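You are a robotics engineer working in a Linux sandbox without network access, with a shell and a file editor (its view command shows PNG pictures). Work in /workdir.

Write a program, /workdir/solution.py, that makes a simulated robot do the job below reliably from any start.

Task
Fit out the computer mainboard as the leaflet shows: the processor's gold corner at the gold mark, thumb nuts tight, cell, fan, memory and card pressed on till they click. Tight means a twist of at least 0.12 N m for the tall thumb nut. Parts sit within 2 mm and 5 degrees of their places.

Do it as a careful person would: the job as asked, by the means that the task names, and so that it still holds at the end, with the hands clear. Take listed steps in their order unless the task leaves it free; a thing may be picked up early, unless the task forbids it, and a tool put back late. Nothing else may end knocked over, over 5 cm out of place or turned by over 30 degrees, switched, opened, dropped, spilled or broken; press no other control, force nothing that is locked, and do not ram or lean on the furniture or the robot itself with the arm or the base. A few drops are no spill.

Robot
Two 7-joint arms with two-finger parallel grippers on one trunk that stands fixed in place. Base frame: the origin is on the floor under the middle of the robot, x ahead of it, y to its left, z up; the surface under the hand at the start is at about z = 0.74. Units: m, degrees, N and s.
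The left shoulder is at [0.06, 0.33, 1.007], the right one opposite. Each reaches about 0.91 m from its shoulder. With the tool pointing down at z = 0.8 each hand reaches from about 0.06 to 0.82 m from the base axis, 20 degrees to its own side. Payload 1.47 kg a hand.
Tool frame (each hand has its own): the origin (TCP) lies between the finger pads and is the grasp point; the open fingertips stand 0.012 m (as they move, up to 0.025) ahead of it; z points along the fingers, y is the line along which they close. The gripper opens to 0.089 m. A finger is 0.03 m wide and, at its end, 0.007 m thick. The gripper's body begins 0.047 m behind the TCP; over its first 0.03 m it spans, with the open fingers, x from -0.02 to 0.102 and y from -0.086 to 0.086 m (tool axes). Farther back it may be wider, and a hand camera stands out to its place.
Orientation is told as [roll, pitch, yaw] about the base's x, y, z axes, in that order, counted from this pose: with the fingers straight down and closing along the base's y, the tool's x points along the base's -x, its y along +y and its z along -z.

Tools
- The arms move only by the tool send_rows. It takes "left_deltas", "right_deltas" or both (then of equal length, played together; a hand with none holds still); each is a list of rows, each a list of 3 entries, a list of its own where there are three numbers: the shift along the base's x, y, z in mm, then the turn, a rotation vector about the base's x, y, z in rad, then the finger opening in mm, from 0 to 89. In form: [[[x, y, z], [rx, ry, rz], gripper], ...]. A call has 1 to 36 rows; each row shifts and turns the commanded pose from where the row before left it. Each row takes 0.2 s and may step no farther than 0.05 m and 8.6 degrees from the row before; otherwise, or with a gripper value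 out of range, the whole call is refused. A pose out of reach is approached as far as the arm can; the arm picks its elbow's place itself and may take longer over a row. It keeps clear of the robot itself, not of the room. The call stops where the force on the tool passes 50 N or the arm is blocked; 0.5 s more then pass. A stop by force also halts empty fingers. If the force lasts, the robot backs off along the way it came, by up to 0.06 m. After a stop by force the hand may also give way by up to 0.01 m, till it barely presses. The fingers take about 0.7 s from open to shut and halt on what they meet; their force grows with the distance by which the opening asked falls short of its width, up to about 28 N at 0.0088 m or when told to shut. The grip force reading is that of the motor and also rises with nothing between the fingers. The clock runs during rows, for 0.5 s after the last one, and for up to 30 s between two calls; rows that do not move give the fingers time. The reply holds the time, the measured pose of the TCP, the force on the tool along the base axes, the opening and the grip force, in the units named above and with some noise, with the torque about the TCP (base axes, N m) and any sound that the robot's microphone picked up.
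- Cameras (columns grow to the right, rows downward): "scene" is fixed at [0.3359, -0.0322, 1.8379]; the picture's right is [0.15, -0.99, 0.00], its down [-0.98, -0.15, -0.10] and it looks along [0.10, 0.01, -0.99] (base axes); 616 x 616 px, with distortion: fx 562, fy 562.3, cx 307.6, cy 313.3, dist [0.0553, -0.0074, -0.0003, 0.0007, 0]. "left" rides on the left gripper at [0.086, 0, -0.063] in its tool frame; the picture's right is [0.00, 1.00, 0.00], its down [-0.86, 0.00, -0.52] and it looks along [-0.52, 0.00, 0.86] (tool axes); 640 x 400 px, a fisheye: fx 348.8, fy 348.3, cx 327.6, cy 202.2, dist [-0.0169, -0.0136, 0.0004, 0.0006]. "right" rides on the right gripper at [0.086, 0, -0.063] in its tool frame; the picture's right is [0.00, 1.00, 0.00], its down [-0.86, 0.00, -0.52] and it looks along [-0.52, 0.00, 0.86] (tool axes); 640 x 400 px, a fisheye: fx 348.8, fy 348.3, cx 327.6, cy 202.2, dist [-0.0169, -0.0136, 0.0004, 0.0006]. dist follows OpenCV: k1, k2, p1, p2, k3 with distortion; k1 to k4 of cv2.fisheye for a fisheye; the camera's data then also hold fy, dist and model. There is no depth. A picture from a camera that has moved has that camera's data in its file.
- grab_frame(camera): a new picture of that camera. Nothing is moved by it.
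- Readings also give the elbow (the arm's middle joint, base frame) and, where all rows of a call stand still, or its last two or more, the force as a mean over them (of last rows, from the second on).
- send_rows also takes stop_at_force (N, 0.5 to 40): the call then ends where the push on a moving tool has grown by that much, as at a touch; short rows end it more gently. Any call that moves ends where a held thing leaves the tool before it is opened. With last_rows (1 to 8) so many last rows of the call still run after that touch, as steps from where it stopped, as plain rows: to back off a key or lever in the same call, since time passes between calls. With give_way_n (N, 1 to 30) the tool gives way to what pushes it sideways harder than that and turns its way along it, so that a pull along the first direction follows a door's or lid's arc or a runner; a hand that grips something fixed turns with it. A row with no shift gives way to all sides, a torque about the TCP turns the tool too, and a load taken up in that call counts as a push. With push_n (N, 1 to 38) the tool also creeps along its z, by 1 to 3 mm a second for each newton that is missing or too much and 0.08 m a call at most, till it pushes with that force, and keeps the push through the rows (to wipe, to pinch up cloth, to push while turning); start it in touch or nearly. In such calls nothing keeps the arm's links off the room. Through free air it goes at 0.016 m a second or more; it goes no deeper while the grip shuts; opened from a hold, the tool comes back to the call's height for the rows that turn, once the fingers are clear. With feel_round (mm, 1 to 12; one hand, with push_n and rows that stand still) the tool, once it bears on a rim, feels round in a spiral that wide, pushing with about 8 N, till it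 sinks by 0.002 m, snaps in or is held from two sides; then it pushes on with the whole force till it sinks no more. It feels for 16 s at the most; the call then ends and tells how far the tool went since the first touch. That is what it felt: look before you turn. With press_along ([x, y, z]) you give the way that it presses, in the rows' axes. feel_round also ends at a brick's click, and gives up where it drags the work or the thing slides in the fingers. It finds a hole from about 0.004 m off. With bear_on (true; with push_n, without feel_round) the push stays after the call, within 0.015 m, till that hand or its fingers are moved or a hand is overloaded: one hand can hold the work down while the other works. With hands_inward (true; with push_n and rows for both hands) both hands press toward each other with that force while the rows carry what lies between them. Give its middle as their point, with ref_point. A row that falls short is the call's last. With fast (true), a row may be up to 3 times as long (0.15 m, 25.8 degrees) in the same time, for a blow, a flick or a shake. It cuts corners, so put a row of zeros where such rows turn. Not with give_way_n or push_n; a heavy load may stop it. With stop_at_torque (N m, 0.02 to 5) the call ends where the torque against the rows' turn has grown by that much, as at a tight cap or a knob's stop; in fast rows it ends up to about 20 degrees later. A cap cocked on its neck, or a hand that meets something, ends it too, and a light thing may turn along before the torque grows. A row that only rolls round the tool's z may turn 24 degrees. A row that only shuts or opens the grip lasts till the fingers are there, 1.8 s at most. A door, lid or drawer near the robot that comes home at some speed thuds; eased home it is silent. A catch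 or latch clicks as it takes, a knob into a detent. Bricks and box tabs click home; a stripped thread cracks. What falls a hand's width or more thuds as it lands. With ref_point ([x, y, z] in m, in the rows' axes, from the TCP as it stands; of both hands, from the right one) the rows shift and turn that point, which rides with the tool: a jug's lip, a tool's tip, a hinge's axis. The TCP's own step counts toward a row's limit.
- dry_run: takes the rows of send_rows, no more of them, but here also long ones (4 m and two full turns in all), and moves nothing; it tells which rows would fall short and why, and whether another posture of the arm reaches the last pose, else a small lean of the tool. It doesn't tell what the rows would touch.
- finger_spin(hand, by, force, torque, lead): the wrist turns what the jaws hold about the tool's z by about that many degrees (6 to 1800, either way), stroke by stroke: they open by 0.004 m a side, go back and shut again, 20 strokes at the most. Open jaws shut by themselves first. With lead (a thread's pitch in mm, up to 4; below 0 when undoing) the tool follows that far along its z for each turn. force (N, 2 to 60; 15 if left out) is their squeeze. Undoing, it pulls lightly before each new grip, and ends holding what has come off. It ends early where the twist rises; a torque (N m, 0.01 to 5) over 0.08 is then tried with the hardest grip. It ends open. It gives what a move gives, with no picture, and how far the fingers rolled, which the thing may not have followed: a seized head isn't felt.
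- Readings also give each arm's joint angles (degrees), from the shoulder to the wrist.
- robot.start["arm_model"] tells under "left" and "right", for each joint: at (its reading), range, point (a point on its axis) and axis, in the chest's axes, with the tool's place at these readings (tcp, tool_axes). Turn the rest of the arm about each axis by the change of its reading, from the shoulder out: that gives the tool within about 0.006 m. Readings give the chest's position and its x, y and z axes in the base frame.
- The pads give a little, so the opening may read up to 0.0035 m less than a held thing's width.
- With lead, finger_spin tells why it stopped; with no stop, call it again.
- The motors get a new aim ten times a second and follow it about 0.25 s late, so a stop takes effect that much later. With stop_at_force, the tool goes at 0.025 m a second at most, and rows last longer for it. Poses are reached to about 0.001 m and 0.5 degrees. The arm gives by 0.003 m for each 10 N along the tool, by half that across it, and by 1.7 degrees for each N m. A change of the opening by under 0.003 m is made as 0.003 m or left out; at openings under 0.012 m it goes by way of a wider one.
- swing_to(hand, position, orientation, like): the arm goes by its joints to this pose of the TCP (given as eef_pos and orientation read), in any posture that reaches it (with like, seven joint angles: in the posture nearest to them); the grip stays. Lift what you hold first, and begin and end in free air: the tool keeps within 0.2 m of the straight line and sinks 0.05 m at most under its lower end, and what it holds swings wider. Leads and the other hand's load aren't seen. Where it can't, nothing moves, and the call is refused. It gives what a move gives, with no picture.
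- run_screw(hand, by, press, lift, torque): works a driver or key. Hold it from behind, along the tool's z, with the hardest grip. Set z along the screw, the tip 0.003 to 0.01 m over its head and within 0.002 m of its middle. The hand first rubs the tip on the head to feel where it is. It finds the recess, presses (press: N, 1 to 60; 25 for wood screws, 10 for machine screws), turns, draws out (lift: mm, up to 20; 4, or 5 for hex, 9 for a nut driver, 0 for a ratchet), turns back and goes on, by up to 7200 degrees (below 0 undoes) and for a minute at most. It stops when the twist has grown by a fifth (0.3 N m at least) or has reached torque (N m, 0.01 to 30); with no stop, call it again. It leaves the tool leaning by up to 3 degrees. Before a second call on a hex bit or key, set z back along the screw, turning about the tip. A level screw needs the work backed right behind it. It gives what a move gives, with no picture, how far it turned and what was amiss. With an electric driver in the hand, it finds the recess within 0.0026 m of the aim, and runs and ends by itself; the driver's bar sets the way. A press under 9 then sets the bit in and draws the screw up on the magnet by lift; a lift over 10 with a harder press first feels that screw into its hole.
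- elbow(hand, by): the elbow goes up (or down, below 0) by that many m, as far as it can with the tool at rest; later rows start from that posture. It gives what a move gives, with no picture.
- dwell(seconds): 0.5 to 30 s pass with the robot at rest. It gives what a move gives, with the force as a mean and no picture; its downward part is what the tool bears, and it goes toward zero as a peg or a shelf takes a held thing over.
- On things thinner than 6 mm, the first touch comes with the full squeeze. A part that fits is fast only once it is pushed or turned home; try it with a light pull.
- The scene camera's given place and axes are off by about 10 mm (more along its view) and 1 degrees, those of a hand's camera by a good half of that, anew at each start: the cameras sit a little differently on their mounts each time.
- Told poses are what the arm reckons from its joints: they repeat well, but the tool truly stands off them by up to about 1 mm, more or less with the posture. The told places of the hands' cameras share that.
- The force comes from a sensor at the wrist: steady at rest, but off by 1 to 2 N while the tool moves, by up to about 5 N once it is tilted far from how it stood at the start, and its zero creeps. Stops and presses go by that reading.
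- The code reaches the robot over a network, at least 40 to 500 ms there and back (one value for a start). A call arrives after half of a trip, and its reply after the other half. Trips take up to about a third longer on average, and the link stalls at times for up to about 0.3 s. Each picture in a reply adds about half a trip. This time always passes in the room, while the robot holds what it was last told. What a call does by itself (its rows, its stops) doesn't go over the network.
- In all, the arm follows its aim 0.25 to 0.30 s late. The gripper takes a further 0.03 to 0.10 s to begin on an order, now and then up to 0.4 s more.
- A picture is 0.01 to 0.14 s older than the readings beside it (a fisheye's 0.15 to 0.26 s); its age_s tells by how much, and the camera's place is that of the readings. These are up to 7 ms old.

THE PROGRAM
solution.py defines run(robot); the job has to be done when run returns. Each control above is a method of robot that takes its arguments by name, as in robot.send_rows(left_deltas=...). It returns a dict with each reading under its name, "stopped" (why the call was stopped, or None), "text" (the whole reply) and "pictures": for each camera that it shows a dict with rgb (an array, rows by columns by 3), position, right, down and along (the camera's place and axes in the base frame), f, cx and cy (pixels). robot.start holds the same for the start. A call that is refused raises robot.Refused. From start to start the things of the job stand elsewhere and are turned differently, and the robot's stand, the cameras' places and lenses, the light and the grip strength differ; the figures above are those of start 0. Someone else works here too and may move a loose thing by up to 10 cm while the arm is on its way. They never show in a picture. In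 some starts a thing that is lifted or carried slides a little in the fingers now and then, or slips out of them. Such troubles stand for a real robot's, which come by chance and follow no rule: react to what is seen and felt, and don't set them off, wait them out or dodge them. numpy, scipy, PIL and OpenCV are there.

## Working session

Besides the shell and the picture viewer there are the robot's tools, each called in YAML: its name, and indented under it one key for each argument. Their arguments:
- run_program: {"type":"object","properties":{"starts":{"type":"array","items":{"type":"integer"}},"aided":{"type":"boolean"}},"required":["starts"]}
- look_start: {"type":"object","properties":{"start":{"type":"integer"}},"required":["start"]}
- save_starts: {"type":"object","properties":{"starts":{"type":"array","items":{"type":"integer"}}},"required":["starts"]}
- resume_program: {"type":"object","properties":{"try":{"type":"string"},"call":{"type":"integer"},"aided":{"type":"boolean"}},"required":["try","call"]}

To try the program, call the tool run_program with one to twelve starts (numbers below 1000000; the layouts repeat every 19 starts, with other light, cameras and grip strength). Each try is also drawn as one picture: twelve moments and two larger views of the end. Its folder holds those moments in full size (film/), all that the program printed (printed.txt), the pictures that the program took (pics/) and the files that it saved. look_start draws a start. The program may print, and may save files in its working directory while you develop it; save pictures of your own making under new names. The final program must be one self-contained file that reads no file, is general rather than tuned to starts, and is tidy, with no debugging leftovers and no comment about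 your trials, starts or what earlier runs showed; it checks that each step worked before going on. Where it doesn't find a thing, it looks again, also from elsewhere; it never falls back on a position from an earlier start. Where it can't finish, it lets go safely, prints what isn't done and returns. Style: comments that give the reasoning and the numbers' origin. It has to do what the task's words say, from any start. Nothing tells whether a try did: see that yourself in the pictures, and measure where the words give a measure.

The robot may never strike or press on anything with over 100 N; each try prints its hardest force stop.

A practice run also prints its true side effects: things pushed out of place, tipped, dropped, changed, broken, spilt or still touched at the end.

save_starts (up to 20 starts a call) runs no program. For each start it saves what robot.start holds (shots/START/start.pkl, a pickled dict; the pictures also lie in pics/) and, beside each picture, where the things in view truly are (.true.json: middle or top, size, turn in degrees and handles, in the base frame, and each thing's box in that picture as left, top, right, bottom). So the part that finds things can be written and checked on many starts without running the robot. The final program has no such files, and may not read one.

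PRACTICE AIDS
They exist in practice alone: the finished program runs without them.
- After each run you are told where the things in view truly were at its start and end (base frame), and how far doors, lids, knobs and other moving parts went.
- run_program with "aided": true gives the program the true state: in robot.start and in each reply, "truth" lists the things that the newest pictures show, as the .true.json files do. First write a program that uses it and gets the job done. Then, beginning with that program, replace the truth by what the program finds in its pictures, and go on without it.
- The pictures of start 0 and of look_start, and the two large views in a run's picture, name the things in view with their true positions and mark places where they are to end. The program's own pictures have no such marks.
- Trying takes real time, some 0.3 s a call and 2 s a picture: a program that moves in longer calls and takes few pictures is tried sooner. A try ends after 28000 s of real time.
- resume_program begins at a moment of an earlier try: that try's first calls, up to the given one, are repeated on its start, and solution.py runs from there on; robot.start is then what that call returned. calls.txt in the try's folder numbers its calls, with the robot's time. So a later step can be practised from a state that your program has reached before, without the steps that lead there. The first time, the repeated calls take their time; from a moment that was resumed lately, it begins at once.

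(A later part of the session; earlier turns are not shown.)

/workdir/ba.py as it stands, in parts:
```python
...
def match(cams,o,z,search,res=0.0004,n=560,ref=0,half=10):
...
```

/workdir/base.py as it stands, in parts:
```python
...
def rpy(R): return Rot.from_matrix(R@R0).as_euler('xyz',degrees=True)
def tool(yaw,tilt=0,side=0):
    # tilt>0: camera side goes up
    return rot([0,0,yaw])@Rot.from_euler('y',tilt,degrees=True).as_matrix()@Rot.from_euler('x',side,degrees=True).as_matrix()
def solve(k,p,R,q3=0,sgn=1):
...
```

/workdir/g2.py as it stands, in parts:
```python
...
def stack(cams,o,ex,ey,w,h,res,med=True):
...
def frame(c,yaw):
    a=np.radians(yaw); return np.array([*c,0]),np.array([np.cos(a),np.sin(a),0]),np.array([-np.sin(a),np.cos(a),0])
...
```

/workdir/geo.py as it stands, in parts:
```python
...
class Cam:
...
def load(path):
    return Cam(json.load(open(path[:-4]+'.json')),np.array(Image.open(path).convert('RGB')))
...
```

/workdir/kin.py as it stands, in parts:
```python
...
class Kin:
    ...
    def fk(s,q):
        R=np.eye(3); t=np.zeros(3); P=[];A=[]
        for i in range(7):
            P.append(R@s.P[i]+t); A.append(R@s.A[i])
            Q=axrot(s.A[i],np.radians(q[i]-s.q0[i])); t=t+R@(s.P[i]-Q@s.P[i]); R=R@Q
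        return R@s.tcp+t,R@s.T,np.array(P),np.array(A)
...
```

View /workdir/v/a.png

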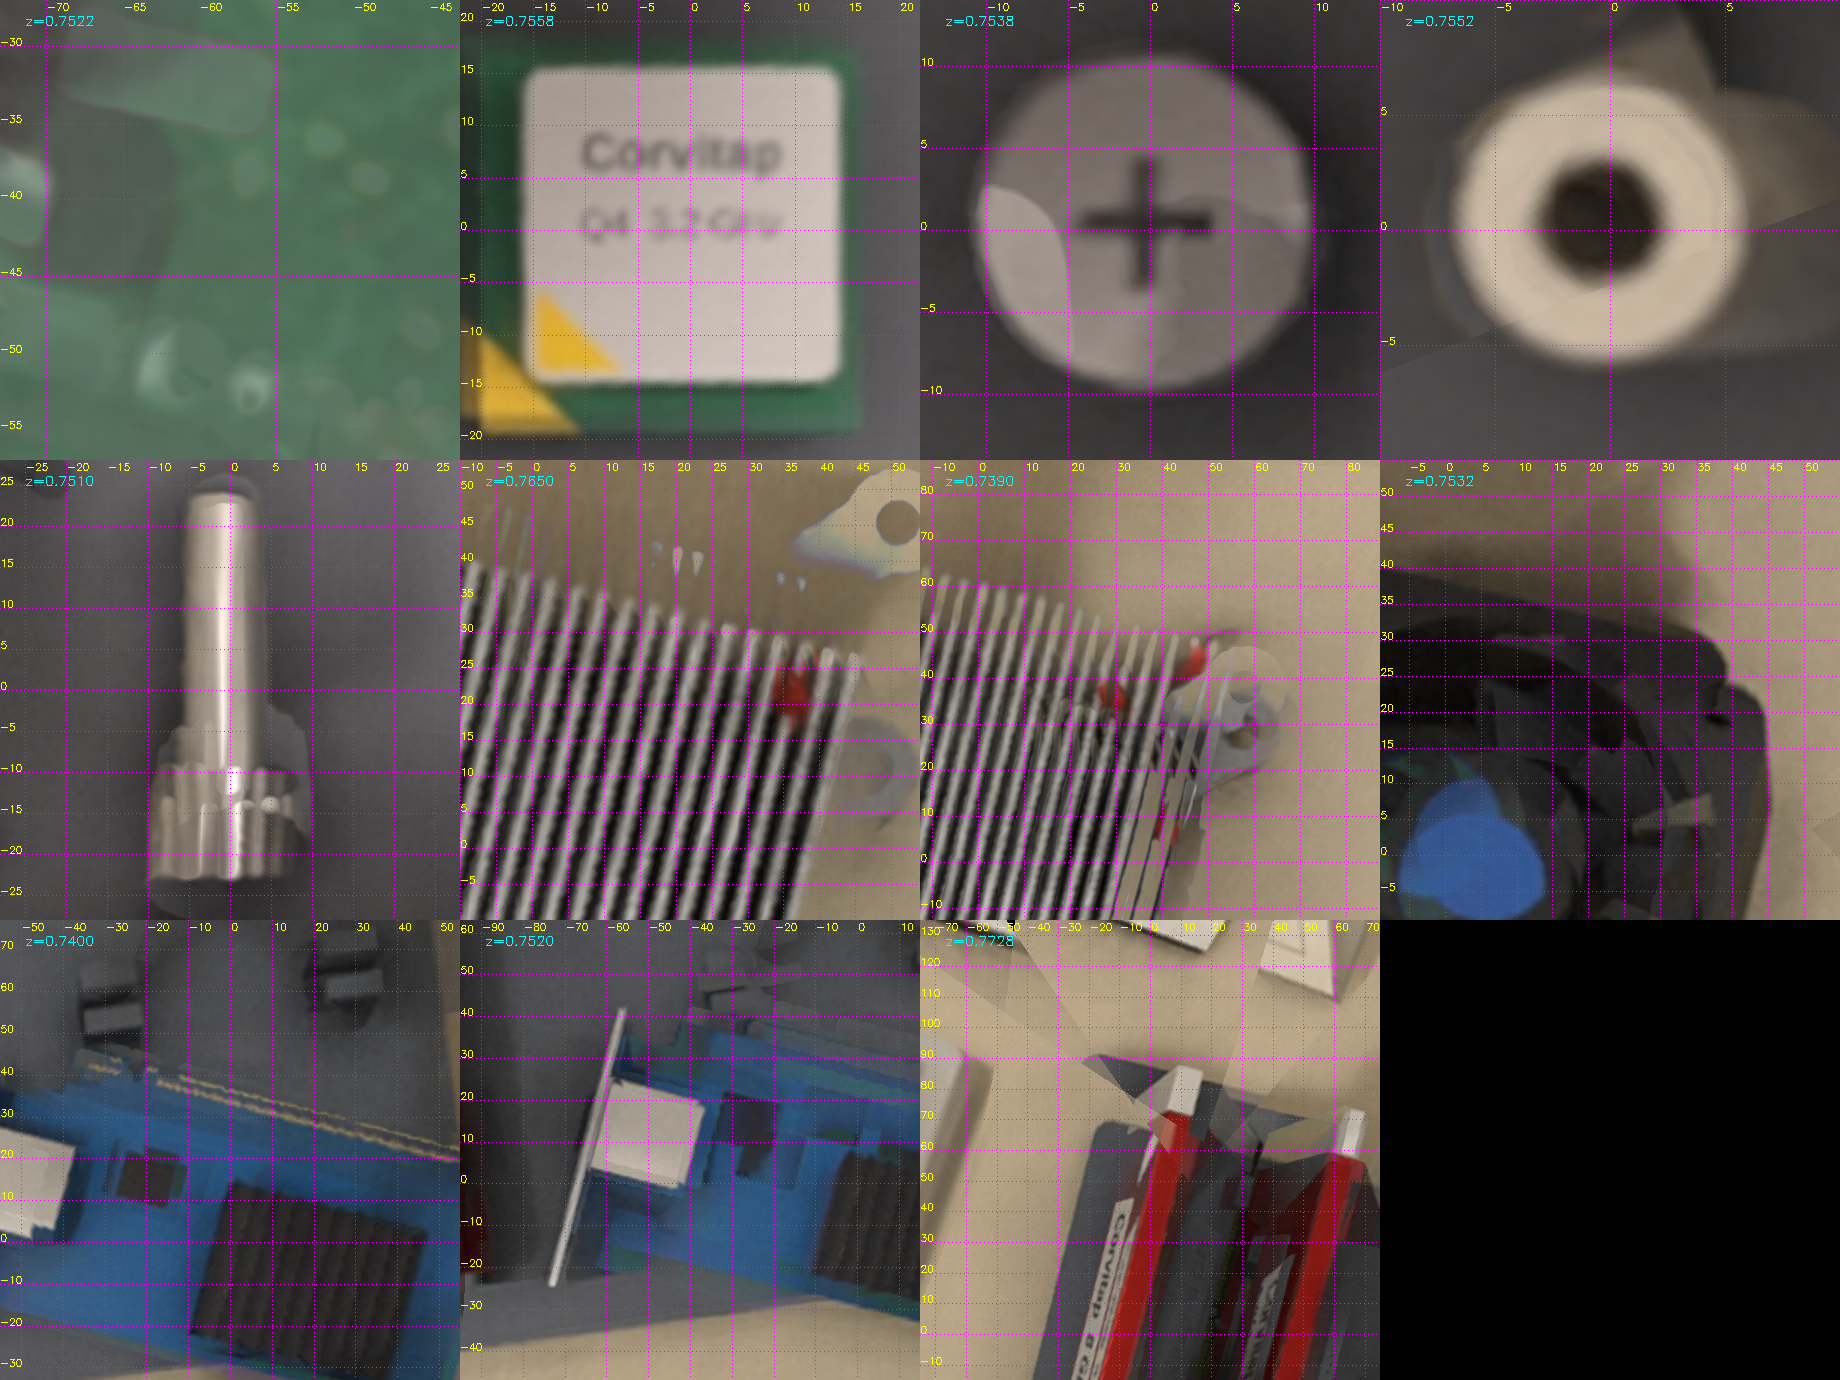

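```bash
cd /workdir; python -c "
from geo import *
from kin import *
np.set_printoptions(precision=3,suppress=True,linewidth=160)
d=pickle.load(open('shots/0/start.pkl','rb'))
for n in ('left','right'):
    L=pickle.load(open(f'runs/005_start0/{n}.pkl','rb')); k=Kin(d,n)
    X=[]
    for l in L:
        c=Cam(l['pic']); p,R,_,_=k.fk(np.array(l['q']))
        X.append(np.r_[l['R'].T@(c.p-l['p'])*1000,Rot.from_matrix(l['R'].T@c.R).as_euler('zyx',degrees=True),(p-l['p'])*1000, np.degrees(Rot.from_matrix(R@l['R'].T).as_rotvec())])
    X=np.array(X); print(n,X.mean(0),'\n',X.std(0))
    print(np.array([np.median(l['pic']['rgb'][:100].reshape(-1,3),0) for l in L[-6:]]))
print(L[0]['R'].T@Cam(L[0]['pic']).R)
for i in range(19):
    d=pickle.load(open(f'shots/{i}/start.pkl','rb')); s=''
    for n in ('left','right'):
        c=Cam(d['pictures'][n]); 
        from base import rot
        R=rot(d[n+'_orientation']); s+=str(R.T@(c.p-d[n+'_eef_pos'])*1000)
        im=c.rgb[20:150,100:250].reshape(-1,3); m=np.median(im,0); s+=' %s %s '%(m,m/m[1])
    print(i,s)
"
```

```text
left [ 86.238   0.096 -62.792  90.037 -31.157   0.023   0.102   0.396   0.102   0.007   0.028   0.025] 
 [0.594 0.64  0.124 0.035 0.083 0.053 0.326 0.271 0.365 0.032 0.063 0.033]
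[[151. 127. 103.]
 [109. 107. 108.]
 [ 85.  81.  80.]
 [ 91.  87.  88.]
 [125. 122. 122.]
 [ 83.  79.  79.]]
right [ 86.346   0.128 -63.238  90.044 -31.146   0.031   0.312   0.277   0.218  -0.008  -0.004   0.03 ] 
 [0.668 0.389 0.161 0.03  0.093 0.052 0.239 0.261 0.374 0.037 0.053 0.047]
[[183. 165. 137.]
 [192. 173. 142.]
 [143. 125.  98.]
 [172. 154. 127.]
 [188. 169. 138.]
 [161. 142. 111.]]
[[-0.001 -0.856 -0.517]
 [ 1.    -0.001 -0.001]
 [ 0.001 -0.517  0.856]]
0 [ 85.399   0.449 -62.6  ] [249. 216. 178.] [1.153 1.    0.824] [ 86.3   0.5 -63.2] [170. 153. 125.] [1.111 1.    0.817] 
1 [ 87.3     0.409 -62.599] [238. 217. 183.] [1.097 1.    0.843] [ 86.8  -0.6 -63.2] [190. 168. 137.] [1.131 1.    0.815] 
2 [ 87.     -0.491 -62.501] [211. 204. 180.] [1.034 1.    0.882] [ 85.692  -0.94  -63.351] [160. 155. 137.] [1.032 1.    0.884] 
3 [ 86.205  -1.399 -62.8  ] [189. 173. 147.] [1.092 1.    0.85 ] [ 85.29   -0.611 -63.348] [183. 163. 137.] [1.123 1.    0.84 ] 
4 [ 85.699   0.75  -62.7  ] [215. 203. 179.] [1.059 1.    0.882] [ 86.388   0.84  -63.652] [161. 152. 133.] [1.059 1.    0.875] 
5 [ 85.192  -0.642 -62.65 ] [213. 201. 175.] [1.06  1.    0.871] [ 87.491   0.553 -62.053] [199. 174. 146.] [1.144 1.    0.839] 
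6 [ 87.501  -0.204 -62.8  ] [230. 212. 191.] [1.085 1.    0.901] [ 86.7  -0.9 -63.2] [206. 194. 177.] [1.062 1.    0.912] 
7 [ 86.993  -1.048 -62.552] [201. 185. 160.] [1.086 1.    0.865] [ 85.69   -0.79  -63.051] [199. 181. 155.] [1.099 1.    0.856] 
8 [ 87.009  -0.8   -62.548] [218. 192. 165.] [1.135 1.    0.859] [ 85.789  -0.56  -63.149] [211. 183. 150.] [1.153 1.    0.82 ] 
9 [ 85.7  -0.9 -62.6] [234. 198. 158.] [1.182 1.    0.798] [ 85.2   0.3 -62.8] [190.  167.  137.5] [1.138 1.    0.823] 
10 [ 86.799   0.342 -62.701] [108. 100.  86.] [1.08 1.   0.86] [ 86.2  -0.6 -63.3] [206. 187. 156.] [1.102 1.    0.834] 
11 [ 87.1   0.  -62.6] [208. 189. 163.] [1.101 1.    0.862] [ 86.6  -1.  -63.3] [224. 188. 149.] [1.191 1.    0.793] 
12 [ 85.501  -0.551 -62.8  ] [227. 201. 155.] [1.129 1.    0.771] [ 85.6   0.4 -63.3] [195. 170. 127.] [1.147 1.    0.747] 
13 [ 85.811  -0.85  -62.45 ] [203. 182. 152.] [1.115 1.    0.835] [ 85.5     0.349 -63.2  ] [176. 174. 151.] [1.011 1.    0.868] 
14 [ 85.6   0.8 -62.6] [219. 188. 148.] [1.165 1.    0.787] [ 87.102   0.848 -63.1  ] [205. 181. 144.] [1.133 1.    0.796] 
15 [ 85.904  -1.109 -62.398] [213. 196. 165.] [1.087 1.    0.842] [ 85.2  -0.2 -63. ] [236. 212. 178.] [1.113 1.    0.84 ] 
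16 [ 86.8    0.26 -62.  ] [238. 221. 186.] [1.077 1.    0.842] [ 86.392   0.819 -63.056] [196. 182. 154.] [1.077 1.    0.846] 
17 [ 86.701  -0.639 -62.701] [221. 196. 158.] [1.128 1.    0.806] [ 85.9  -0.7 -62.9] [203. 183. 145.] [1.109 1.    0.792] 
18 [ 86.6  -1.  -62.6] [248. 219. 174.] [1.132 1.    0.795] [ 85.81   -0.71  -63.149] [200. 180. 145.] [1.111 1.    0.806] 
```

```bash
cd /workdir; python -c "
from geo import *
from kin import *
np.set_printoptions(precision=2,suppress=True,linewidth=160)
from base import rpy
for n in ('left','right'):
    L=pickle.load(open(f'runs/005_start0/{n}.pkl','rb'))
    for l in L[::1]:
        c=Cam(l['pic']); d=(c.p-l['p'])*1000-l['R']@[86.3,0,-63]
        print(n,np.round(l['p']*1000),'yaw %.0f'%rpy(l['R'])[2],d,'tool',l['R'].T@d, 'q7',l['q'][6])
" | awk 'NR<=15 || NR>20'
```

```text
left [629.  24. 900.] yaw 10 [ 0.9   0.36 -0.25] tool [-0.95  0.2   0.25] q7 -142.0
left [619.  38. 900.] yaw 60 [ 1.04  0.53 -0.2 ] tool [-0.98 -0.64  0.2 ] q7 -92.5
left [606.  41. 900.] yaw 100 [0.67 0.58 0.  ] tool [-0.45 -0.77  0.  ] q7 -51.7
left [592.  31. 900.] yaw 150 [ 0.79  0.38 -0.4 ] tool [ 0.5  -0.72  0.4 ] q7 -0.6
left [589.  17. 900.] yaw -170 [ 0.67  0.07 -0.5 ] tool [0.67 0.05 0.5 ] q7 40.5
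left [596.   6. 900.] yaw -130 [ 0.77  0.67 -0.25] tool [1.01 0.16 0.25] q7 80.8
left [608.   1. 900.] yaw -90 [1.01 0.4  0.  ] tool [0.4  1.01 0.  ] q7 120.5
left [609.  24. 830.] yaw 10 [ 1.09  0.29 -0.2 ] tool [-1.12  0.09  0.2 ] q7 -140.0
left [585.  41. 830.] yaw 100 [ 0.77  0.33 -0.2 ] tool [-0.2  -0.82  0.2 ] q7 -51.0
left [569.  17. 830.] yaw -170 [ 0.38  0.5  -0.05] tool [ 0.47 -0.43  0.05] q7 41.6
left [589.   1. 830.] yaw -90 [ 0.94  0.5  -0.3 ] tool [0.5  0.94 0.3 ] q7 121.5
left [689.  25. 830.] yaw 10 [ 0.88  0.43 -0.1 ] tool [-0.94  0.26  0.1 ] q7 -143.2
left [666.  41. 830.] yaw 100 [ 0.76  0.41 -0.2 ] tool [-0.28 -0.82  0.2 ] q7 -54.3
left [669.   1. 830.] yaw -90 [ 0.7  0.2 -0.2] tool [0.2 0.7 0.2] q7 117.6
left [669.   1. 830.] yaw -90 [ 0.59  0.2  -0.2 ] tool [0.2  0.59 0.2 ] q7 117.6
left [579. 254. 810.] yaw 10 [ 0.91  0.24 -0.15] tool [-0.94  0.07  0.15] q7 -160.3
left [557. 270. 810.] yaw 100 [0.72 0.46 0.  ] tool [-0.33 -0.79  0.  ] q7 -73.2
left [560. 230. 810.] yaw -90 [ 0.34  0.4  -0.2 ] tool [0.4  0.34 0.2 ] q7 100.4
left [687. 290. 810.] yaw 30 [ 0.9   0.43 -0.45] tool [-1.   -0.08  0.45] q7 -144.9
left [666. 300. 810.] yaw 100 [ 1.05  0.37 -0.15] tool [-0.18 -1.1   0.15] q7 -76.6
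left [670. 260. 810.] yaw -90 [ 0.85  0.4  -0.1 ] tool [0.4  0.85 0.1 ] q7 96.3
right [628.  18. 900.] yaw -10 [0.19 0.71 0.45] tool [-0.07  0.73 -0.45] q7 -138.4
right [609.   0. 900.] yaw -90 [-0.25  0.79  0.15] tool [ 0.79 -0.25 -0.15] q7 -59.3
right [589.  22. 900.] yaw 180 [-0.1   0.69  0.5 ] tool [-0.1  -0.69 -0.5 ] q7 33.7
right [609.  41. 900.] yaw 90 [-0.26  0.8   0.1 ] tool [-0.8   0.26 -0.1 ] q7 123.6
right [ 653. -324.  820.] yaw -30 [0.06 0.66 0.15] tool [ 0.28  0.6  -0.15] q7 -148.3
right [ 636. -334.  820.] yaw -90 [-0.21  0.6   0.2 ] tool [ 0.6  -0.21 -0.2 ] q7 -90.0
right [ 636. -294.  820.] yaw 90 [0.19 0.91 0.05] tool [-0.91 -0.19 -0.05] q7 93.0
right [ 698. -220.  830.] yaw -30 [-0.23  0.74  0.15] tool [ 0.57  0.53 -0.15] q7 -139.1
right [ 680. -230.  830.] yaw -90 [-0.14  0.79  0.55] tool [ 0.79 -0.14 -0.55] q7 -80.7
right [ 680. -190.  830.] yaw 90 [-0.1   0.92  0.3 ] tool [-0.92  0.1  -0.3 ] q7 101.9
right [ 541. -192.  830.] yaw -30 [-0.1  0.4  0.2] tool [ 0.29  0.3  -0.2 ] q7 -133.5
right [ 524. -202.  830.] yaw -90 [-0.16  0.61  0.05] tool [ 0.61 -0.16 -0.05] q7 -75.1
right [ 524. -162.  830.] yaw 90 [-0.21  0.91  0.15] tool [-0.91  0.21 -0.15] q7 108.9
right [ 411. -292.  811.] yaw -30 [0.14 0.71 0.05] tool [ 0.23  0.68 -0.05] q7 -143.8
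right [ 394. -302.  810.] yaw -90 [0.38 1.   0.4 ] tool [ 1.    0.38 -0.4 ] q7 -86.0
right [ 394. -262.  810.] yaw 90 [0.11 0.71 0.35] tool [-0.71 -0.11 -0.35] q7 100.7
```

```bash
mkdir -p /workdir/src; cd /workdir; cat > src/10_geometry.py <<'EOF'
import itertools

import cv2
import numpy as np
from numpy.linalg import inv, norm
from scipy.spatial.transform import Rotation

# ---------------------------------------------------------------------------
# Poses: 4 x 4 matrices, in mm; angles in degrees
# ---------------------------------------------------------------------------

UP = np.array([0.0, 0.0, 1.0])


def shift(x=0.0, y=0.0, z=0.0):
    pose = np.eye(4)
    pose[:3, 3] = x, y, z
    return pose


def turn(x=0.0, y=0.0, z=0.0):
    """The turn with this rotation vector."""
    pose = np.eye(4)
    pose[:3, :3] = cv2.Rodrigues(np.radians([x, y, z], dtype=float))[0]
    return pose


def step(six):
    return shift(*six[:3]) @ turn(*six[3:6])


def apply(pose, points):
    return np.asarray(points, float) @ pose[:3, :3].T + pose[:3, 3]


def place_of(pose):
    return pose[:3, 3].copy()


def yaw_of(pose):
    return np.degrees(np.arctan2(pose[1, 0], pose[0, 0]))


def tilt_of(pose):
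    """How far the pose's z stands from the vertical."""
    return np.degrees(np.arccos(np.clip(pose[2, 2], -1, 1)))


def turn_between(a, b):
    """The rotation vector (rad, base axes) that takes the axes of a to those of b."""
    return Rotation.from_matrix(b[:3, :3] @ a[:3, :3].T).as_rotvec()


def apart(a, b):
    """The distance and the angle between two poses."""
    return norm(a[:3, 3] - b[:3, 3]), np.degrees(norm(turn_between(a, b)))


def wrapped(angle, period=360):
    return (angle + period / 2) % period - period / 2


def unit(vectors):
    vectors = np.asarray(vectors, float)
    return vectors / np.maximum(norm(vectors, axis=-1, keepdims=True), 1e-9)


def box(x0, x1, y0, y1, z0, z1):
    return np.array([[x0, y0, z0], [x1, y1, z1]], float)


def hidden(points, eye, boxes):
    """Which points have one of the boxes between them and the eye (all in the boxes' frame)."""
    if not len(boxes):
        return np.zeros(len(points), bool)
    ray = eye - points
    ray[np.abs(ray) < 1e-6] = 1e-6
    cuts = (np.asarray(boxes)[:, :, None] - points) / ray
    enters, leaves = cuts.min(1).max(-1), cuts.max(1).min(-1)
    return ((enters < leaves) & (leaves > 0) & (enters < 1)).any(0)


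EOF
cat > src/20_vision.py <<'EOF'
# ---------------------------------------------------------------------------
# Seeing: edge models, fitted to the pictures of the hand cameras
# ---------------------------------------------------------------------------

# How the inside of an outline differs from what lies round it, as weights of red, green
# and blue. The hues sum to zero, so shade and shadow don't count. ANY takes every change.
LIGHT, DARK = unit([1, 1, 1]), unit([-1, -1, -1])
GREEN, GOLD = unit([-1, 1, 0]), unit([1, 0, -1])
BLUE, RED = unit([-1, 0, 1]), unit([2, -1, -1])
ANY = np.zeros(3)


def rect(x0, x1, y0, y1):
    return [(x0, y0), (x1, y0), (x1, y1), (x0, y1)]


def square(x, y, half):
    return rect(x - half, x + half, y - half, y + half)


def circle(x, y, radius, sides=24):
    angles = np.arange(sides) * 2 * np.pi / sides
    return np.c_[np.cos(angles), np.sin(angles)] * radius * 1.004 + (x, y)


class Shape:
    """A thing as short pieces of edge, and as boxes that hide edges and stand in the way."""

    def __init__(self, *boxes):
        self.boxes = list(boxes)
        # A piece: place, direction, outward direction, its two faces' normals, contrast.
        self.pieces = np.zeros((0, 6, 3))

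    def edge(self, a, b, outward, face, other_face, contrast, spacing):
        a, b = np.asarray(a, float), np.asarray(b, float)
        count = max(1, round(norm(b - a) / spacing))
        pieces = np.tile(np.array([a, unit(b - a), unit(outward), face, other_face, contrast]), (count, 1, 1))
        pieces[:, 0] += (np.arange(count)[:, None] + 0.5) / count * (b - a)
        self.pieces = np.concatenate([self.pieces, pieces])
        return self

    def patch(self, outline, z, contrast, spacing=2.0):
        """A flat mark that faces +z. Outlines run anticlockwise."""
        for a, b in zip(outline, np.roll(outline, -1, 0)):
            side = unit([b[1] - a[1], a[0] - b[0], 0])
            self.edge([*a, z], [*b, z], side, UP, np.zeros(3), contrast, spacing)
        return self

    def prism(self, outline, z0, z1, contrast, spacing=2.0):
        """A body of one colour; only its silhouette is looked for."""
        following = np.roll(outline, -1, 0)
        sides = [unit([b[1] - a[1], a[0] - b[0], 0]) for a, b in zip(outline, following)]
        for a, b, side, before in zip(outline, following, sides, np.roll(sides, 1, 0)):
            self.edge([*a, z1], [*b, z1], side + UP, UP, side, contrast, spacing)
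            self.edge([*a, z0], [*b, z0], side - UP, -UP, side, contrast, spacing)
            if z1 - z0 > 2 * spacing:
                self.edge([*a, z0], [*a, z1], side + before, before, side, contrast, spacing)
        return self

    def add(self, other, pose):
        """Takes in another shape, put at this pose."""
        pieces = other.pieces.copy()
        pieces[:, :5] = pieces[:, :5] @ pose[:3, :3].T
        pieces[:, 0] += pose[:3, 3]
        self.pieces = np.concatenate([self.pieces, pieces])
        for corners in other.boxes:
            corners = apply(pose, list(itertools.product(*corners.T)))
            self.boxes.append(np.array([corners.min(0), corners.max(0)]))
        return self

    def seen_from(self, eye):
        """The pieces that show as an outline: one of their faces is turned to the eye, one not."""
        to_eye = unit(eye - self.pieces[:, 0])
        facing = np.einsum('nkj,nj->nk', self.pieces[:, 3:5], to_eye) > 0
        pieces = self.pieces[facing[:, 0] != facing[:, 1]]
        # The boxes are shrunk a little so that they don't hide their own edges.
        shrunk = [b + np.minimum(0.7, (b[1] - b[0]) / 2.5) * [[1], [-1]] for b in self.boxes]
        return pieces[~hidden(pieces[:, 0], eye, shrunk)]


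def tip_z(opening):
    """How far the fingertips stand ahead of the TCP. They swing on 55 mm links, which gives
    the stated 12 mm when open and 25 mm at the most."""
    return np.sqrt(55.0 ** 2 - (opening / 2 - 8.9) ** 2) - 30.04


class View:
    """A picture of a hand camera, with the tool's pose and the opening at that moment."""

    def __init__(self, picture, tool, opening, camera):
        self.tool, self.opening, self.camera = tool, opening, camera
        self.raw = picture['rgb']
        self.focus = np.array([picture['f'], picture.get('fy', picture['f'])])
        self.centre = np.array([picture['cx'], picture['cy']])
        self.dist = np.asarray(picture['dist'], float)[:4]
        self.size = np.array(self.raw.shape[1::-1])
        tip, half = tip_z(opening), opening / 2
        finger = [box(-17, 17, half - 1.5, half + 11, -30, tip + 1.5), box(-20, 20, half - 5, half + 30, -60, tip - 36)]
        self.fingers = finger + [b[::-1] * [-1, -1, 1] * 1.0 for b in finger]
        self._smooth = {}

    @property
    def pose(self):
        return self.tool @ self.camera.mount

    def rgb(self, blur=0.7):
        if blur not in self._smooth:
            self._smooth[blur] = cv2.GaussianBlur(self.raw.astype(np.float32), (0, 0), blur)
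        return self._smooth[blur] * self.camera.balance

    def pixels(self, points):
        """Points in the camera's frame to pixels (the fisheye model of OpenCV)."""
        off_axis = np.hypot(points[..., 0], points[..., 1])
        angle = np.minimum(np.arctan2(off_axis, points[..., 2]), 1.4)
        bent = angle * np.polyval([*self.dist[::-1], 1], angle ** 2)
        return points[..., :2] * (bent / np.maximum(off_axis, 1e-9))[..., None] * self.focus + self.centre

    def shows(self, points, margin=4, fingers=True):
        """Which points (camera frame) lie in the picture and not behind a finger."""
        pixels = self.pixels(points)
        # The lens leaves the picture's corners black, from a radius of about 1.03 f on.
        inside = ((pixels > margin) & (pixels < self.size - 1 - margin)).all(-1)
        inside &= norm((pixels - self.centre) / self.focus, axis=-1) < 1.0
        if fingers:
            mount = self.camera.mount
            inside &= ~hidden(apply(mount, points), place_of(mount), self.fingers)
        return inside

    def sample(self, pixels, blur=0.7):
        pixels = pixels.astype(np.float32)
        return cv2.remap(self.rgb(blur), pixels[..., 0], pixels[..., 1], cv2.INTER_LINEAR, None, cv2.BORDER_REPLICATE)

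    def colours(self, points):
        """The colours at those of the points (base frame) that the picture shows."""
        points = apply(inv(self.pose), points)
        points = points[self.shows(points)]
        return self.sample(self.pixels(points)[None])[0] if len(points) else np.zeros((0, 3))

    def outline(self, shape, relative, fingers=True):
        """The visible pieces of a shape at this pose in the camera's frame: the pieces, their
        pixels, and their outward normals in the picture."""
        pieces = shape.seen_from(place_of(inv(relative)))
        pieces = pieces[self.shows(apply(relative, pieces[:, 0]), fingers=fingers)]
        here, ahead, outside = (self.pixels(apply(relative, pieces[:, 0] + 0.2 * d))
                                for d in (0, pieces[:, 1], pieces[:, 2]))
        normal = unit(ahead - here)[:, ::-1] * [1, -1]
        normal *= np.sign(np.sum(normal * (outside - here), 1))[:, None]
        return pieces, here, normal

    def edges_near(self, pieces, pixels, normal, reach):
        """For each piece the offset (px, along its normal) and the strength of the best edge."""
        offsets = np.arange(-reach - 2, reach + 3)
        line = pixels[:, None] + offsets[:, None] * normal[:, None]
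        across = normal[:, None, ::-1] * [1, -1]
        profile = sum(self.sample(line + k * across) for k in (-1, 0, 1)) / 3
        strength = contrast_of(profile[:, :-2], profile[:, 2:], pieces[:, None, 5], relative=False)
        level = profile.mean((1, 2))[:, None] + 40
        before, middle, after = strength[:, :-2], strength[:, 1:-1], strength[:, 2:]
        peak = (middle >= before) & (middle > after)
        # Among clear edges the nearest wins; a faint one must be much nearer.
        merit = peak * np.clip(middle / level, 0, 0.3) ** 0.5 * np.exp(-0.5 * (offsets[2:-2] / (0.7 * reach)) ** 2)
        best = np.arange(len(pieces)), merit.argmax(1)
        curve = np.minimum(before[best] - 2 * middle[best] + after[best], -1e-6)
        fine = np.clip(0.5 * (before[best] - after[best]) / curve, -0.5, 0.5)
        return offsets[2:-2][best[1]] + fine, (middle * peak / level)[best]


def contrast_of(inside, outside, weights, relative=True):
    change = inside - outside
    contrast = np.where(weights.any(-1), np.sum(change * weights, -1), 0.8 * norm(change, axis=-1))
    return contrast / ((inside + outside).mean(-1) / 2 + 40) if relative else contrast


CLEAR_EDGE = 0.06  # relative contrast over 2 px; grain and the mats' shading stay under half of it


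def adjust(sightings, spread, reaches=(8, 5, 3, 2)):
    """Finds the unknowns that lay model edges best on picture edges.

    A sighting is (view, shape, relative), where relative(unknowns) is the shape's pose in the
    camera's frame. The unknowns start at zero and are expected within their spread.
    Returns them, and for each sighting the count of visible pieces and of those that match.
    """
    spread = np.asarray(spread, float)
    x = np.zeros(len(spread))
    free = np.flatnonzero(spread)
    for reach in reaches:
        found = []
        for view, shape, relative in sightings:
            pieces, pixels, normal = view.outline(shape, relative(x), fingers=not hasattr(shape, 'is_gripper'))
            if len(pieces):
                offset, strength = view.edges_near(pieces, pixels, normal, reach)
                found.append((view, relative, pieces[:, 0], pixels + offset[:, None] * normal, normal, strength))
        if not found:
            return x, np.zeros((len(sightings), 2))

        def misses(x):
            return np.concatenate([np.sum((view.pixels(apply(relative(x), points)) - edge) * normal, 1)
                                   for view, relative, points, edge, normal, _ in found])

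        strength = np.concatenate([f[5] for f in found])
        trust = np.clip(strength / CLEAR_EDGE - 0.5, 0, 1)
        miss = misses(x)
        slopes = np.stack([(misses(x + 0.01 * np.eye(len(x))[i]) - miss) / 0.01 for i in free], 1)
        # Neighbouring pieces err together, so each counts as if good to about 2 px.
        prior, change = 4 / spread[free] ** 2, np.zeros(len(free))
        for scale in np.geomspace(reach, 0.2 * reach + 0.1, 6):
            weight = trust / (1 + ((miss + slopes @ change) / scale) ** 2) ** 1.5
            change = np.linalg.solve(slopes.T @ (slopes * weight[:, None]) + np.diag(prior),
                                     -slopes.T @ (weight * miss) - prior * x[free])
        x[free] += change
    return x, np.array([matches(view, shape, relative(x)) for view, shape, relative in sightings])


def matches(view, shape, relative):
    """The count of the shape's visible pieces, and of those with a clear edge within a pixel."""
    pieces, pixels, normal = view.outline(shape, relative, fingers=not hasattr(shape, 'is_gripper'))
    if not len(pieces):
        return 0, 0
    offset, strength = view.edges_near(pieces, pixels, normal, 2)
    return len(pieces), np.sum(np.clip(strength / CLEAR_EDGE - 0.5, 0, 1) * np.clip(2 - 1.4 * np.abs(offset), 0, 1))


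def share(counts):
    """The share of matching pieces; a handful of them proves nothing."""
    visible, matching = np.sum(counts, 0)
    return matching / max(visible, 25)


def refine(shape, views, pose, spread, reaches=(8, 5, 3, 2)):
    """The best pose near this one, and its share of matching edges. The spread (three shifts,
    three turns) counts along the base's axes, round the pose's origin."""
    origin = shift(*place_of(pose))
    axes = inv(origin) @ pose
    sightings = [(view, shape, lambda x, before=inv(view.pose) @ origin: before @ step(x) @ axes) for view in views]
    x, counts = adjust(sightings, spread, reaches)
    return origin @ step(x) @ axes, share(counts)


EOF
cat > src/30_models.py <<'EOF'
# ---------------------------------------------------------------------------
# The things, as measured in calibrated close-ups
# ---------------------------------------------------------------------------

TABLE_Z = 740.0
BOARD_Z = TABLE_Z + 16  # the board's origin is the middle of its green top
SOCKET = np.array([-19.0, 32.0])
STUDS = [SOCKET + (x, y) for y in (37.5, -37.5) for x in (37.5, -37.5)]
HOLDER = np.array([-58.0, -42.0])
MEMORY_SLOTS = (53.5, 73.0)

BOARD_ITEMS = [
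    ('pcb', 'prism', rect(-94.6, 94.6, -94.6, 94.6), -1.6, 0, GREEN, 6),
    ('tri', 'patch', [(-49.2, 0.6), (-37.2, 0.6), (-49.2, 12.6)], 0, GOLD, 1.5),
    ('pads', 'patch', square(*SOCKET, 17.5), 3.4, GOLD, 2.5),
    ('sockc', 'patch', square(*SOCKET, 5.3), 3.4, -GOLD, 2),
    ('contact', 'patch', rect(-63.3, -52.7, -44.3, -39.7), 1.2, LIGHT, 1.5),
    ('holder', 'prism', circle(*HOLDER, 12), 0, 3, -GREEN, 2),
    *[('cap%d' % k, 'patch', circle(-68, 10 + 9 * k, 3.25, 12), 6.8, LIGHT, 2) for k in range(6)],
    *[('capb', 'patch', circle(x, y, 3.25, 12), 7, LIGHT, 2) for x, y in ((35, -60), (43, -68), (35, -76))],
    ('chip1', 'prism', square(61, -77, 7), 0, 1, -GREEN, 2),
    ('chip2', 'prism', rect(73, 80, -80, -72), 0, 1, -GREEN, 2),
    ('chip3', 'prism', rect(21, 31, -44, -36), 0, 1, -GREEN, 2),
    ('chip4', 'prism', square(-80, -55.5, 4.5), 0, 1, -GREEN, 2),
    ('atx', 'patch', rect(83, 93, -30.5, 22.5), 12, LIGHT, 3),
    ('mem1', 'prism', rect(49.5, 57.5, -49, 91), 0, 6, -GREEN, 5),
    ('mem2', 'prism', rect(69, 77, -49, 91), 0, 6, -GREEN, 5),
    ('pci', 'prism', rect(-66, 24, -82, -74), 0, 7, BLUE, 4),
    ('chipset', 'prism', rect(-21, 13, -52, -28), 0, 8, BLUE, 3),
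    ('lat1', 'patch', rect(49.5, 57.5, 91, 95.3), 9.2, LIGHT, 1.5),
    ('lat2', 'patch', rect(69, 77, 91, 95.3), 9.2, LIGHT, 1.5),
    ('lat3', 'patch', rect(-71.3, -66.5, -82, -74), 9.2, LIGHT, 1.5),
    *[('choke', 'prism', square(-42.8 + 9.4 * k, 83, 3.6), 0, 5, -GREEN, 2) for k in range(6)],
    *[('stud', 'prism', circle(*s, 2.5, 16), 0, 25, -GREEN, 3) for s in STUDS],
]
EOF
cat > dev.py <<'EOF'
import glob,pickle,sys,copy,time
src=''.join(open(f).read() for f in sorted(glob.glob('/workdir/src/*.py')))
open('/workdir/main.py','w').write(src)
sys.path.insert(0,'/workdir')
from main import *
import main
from PIL import Image
np.set_printoptions(precision=2,suppress=True,linewidth=170)
def save(path,im): Image.fromarray(np.ascontiguousarray(np.clip(im,0,255).astype(np.uint8))).save(path)
def tile(ims,cols):
    h=max(i.shape[0] for i in ims); w=max(i.shape[1] for i in ims)
    W=np.zeros((h*((len(ims)+cols-1)//cols),w*cols,3),np.uint8)
    for j,i in enumerate(ims):
        if i.ndim==2: i=np.dstack([i]*3)
        W[(j//cols)*h:(j//cols)*h+i.shape[0],(j%cols)*w:(j%cols)*w+i.shape[1]]=np.clip(i,0,255)
    return W
def draw(view,items,scale=2,crop=None,size=None,label=''):
    """items: (shape,pose) in base frame; green=match, red=miss"""
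    pts=[];res=[]
    for shape,pose in items:
        pieces,px,nr=view.outline(shape,inv(view.pose)@pose,fingers=not hasattr(shape,'is_gripper'))
        if not len(pieces): continue
        off,st=view.edges_near(pieces,px,nr,2); ok=np.clip(st/CLEAR_EDGE-0.5,0,1)*np.clip(2-1.4*np.abs(off),0,1)>0.5
        res.append((px,nr,ok)); pts.append(px)
    x0,y0,x1,y1=0,0,640,400
    if crop is not None and pts:
        P=np.vstack(pts); c=(P.min(0)+P.max(0))/2; h=max((P.max(0)-P.min(0)).max()/2+crop,20)
        x0,y0,x1,y1=int(c[0]-h),int(c[1]-h),int(c[0]-h)+int(2*h),int(c[1]-h)+int(2*h)
    if size: scale=size/(x1-x0)
    M=np.array([[scale,0,-x0*scale],[0,scale,-y0*scale]],float)
    im=cv2.warpAffine(view.raw,M,(int((x1-x0)*scale),int((y1-y0)*scale)),flags=cv2.INTER_CUBIC)
    for px,nr,ok in res:
        for p,n,o in zip(px,nr,ok):
            q=(p-[x0,y0])*scale; t=n[::-1]*[1,-1]*1.5
            cv2.line(im,tuple(np.int32((q-t)*16)),tuple(np.int32((q+t)*16)),(0,255,0) if o else (255,0,255),1,cv2.LINE_AA,4)
    cv2.putText(im,label,(3,14),0,0.45,(255,255,0))
    return im
EOF
cat > t1.py <<'EOF'
from dev import *
class C: pass
NOM=shift(86.3,0,-63)@turn(y=-31.15)@turn(z=90)
def views5(n):
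    L=pickle.load(open(f'runs/005_start0/{n}.pkl','rb')); cam=C(); cam.mount=NOM.copy(); cam.balance=np.ones(3,np.float32)
    T=[]
    for l in L:
        p=l['pic']; M=np.eye(4); u,_,vt=np.linalg.svd(np.array([p['right'],p['down'],p['along']]).T); M[:3,:3]=u@vt; M[:3,3]=p['position']*1000
        T.append(M@inv(NOM))
    off=np.mean([place_of(t)-l['p']*1000 for t,l in zip(T,L)],0)
    return [View(l['pic'],shift(*-off)@t,l['open']*1000,cam) for l,t in zip(L,T)],cam
def mk(items):
    s=Shape()
    for it in items: getattr(s,it[1])(*it[2:])
    return s
if __name__=='__main__':
    print(NOM)
    B=mk(BOARD_ITEMS); print(len(B.pieces))
    out={}
    for n,k in (('left',14),('right',4)):
        V,cam=views5(n); b0=shift(629,21,756)@turn(z=-88)
        cam.mount=NOM@step([2.3,3,8.8,-.1,0,-.57]) if n=='left' else NOM
        for reaches in ((20,14,8,5),(5,3,2,2)):
            m0=cam.mount; t=time.time()
            x,cnt=adjust([(v,B,lambda x,v=v:inv(v.tool@m0@step(x))@b0@step(x[6:])) for v in V[:k]],[8,8,8,1,1,1,5,5,0,0,0,3],reaches)
            cam.mount=m0@step(x); b0=b0@step(x[6:]); print(n,x,cnt[:,1]/cnt[:,0],time.time()-t)
        print(place_of(cam.mount),place_of(b0),yaw_of(b0))
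        out[n]=cam.mount,b0
        if n=='left': save('v/a.png',tile([draw(V[i],[(B,b0)],1.5) for i in (2,7,10,12)],2))
    pickle.dump(out,open('cal5.pkl','wb'))
EOF
python t1.py
```

```text
[[  0.    -0.86  -0.52  86.3 ]
 [  1.     0.     0.     0.  ]
 [  0.    -0.52   0.86 -63.  ]
 [  0.     0.     0.     1.  ]]
2133
left [ 0.03  0.09  0.01  0.08 -0.01  0.04  0.73  0.23  0.    0.    0.   -0.12] [0.65 0.69 0.65 0.66 0.62 0.61 0.65 0.61 0.61 0.51 0.61 0.48 0.57 0.62] 0.492995023727417
left [ 0.02  0.02  0.    0.01 -0.01  0.01  0.02  0.    0.    0.    0.   -0.01] [0.65 0.69 0.65 0.66 0.62 0.61 0.64 0.61 0.61 0.51 0.61 0.47 0.58 0.62] 0.38518452644348145
[ 79.08   2.35 -57.07] [629.26  20.26 756.  ] -88.13100220854557
right [-1.09 -4.49  9.15  0.71 -0.29  0.11  0.64 -0.2   0.    0.    0.   -0.29] [0.72 0.71 0.61 0.68] 0.13556408882141113
right [ 0.05  0.13 -0.    0.03 -0.02  0.05  0.02  0.01  0.    0.    0.   -0.05] [0.72 0.71 0.61 0.68] 0.11363697052001953
[ 85.31  -1.04 -52.91] [628.83  20.33 756.  ] -88.34327258161859
```

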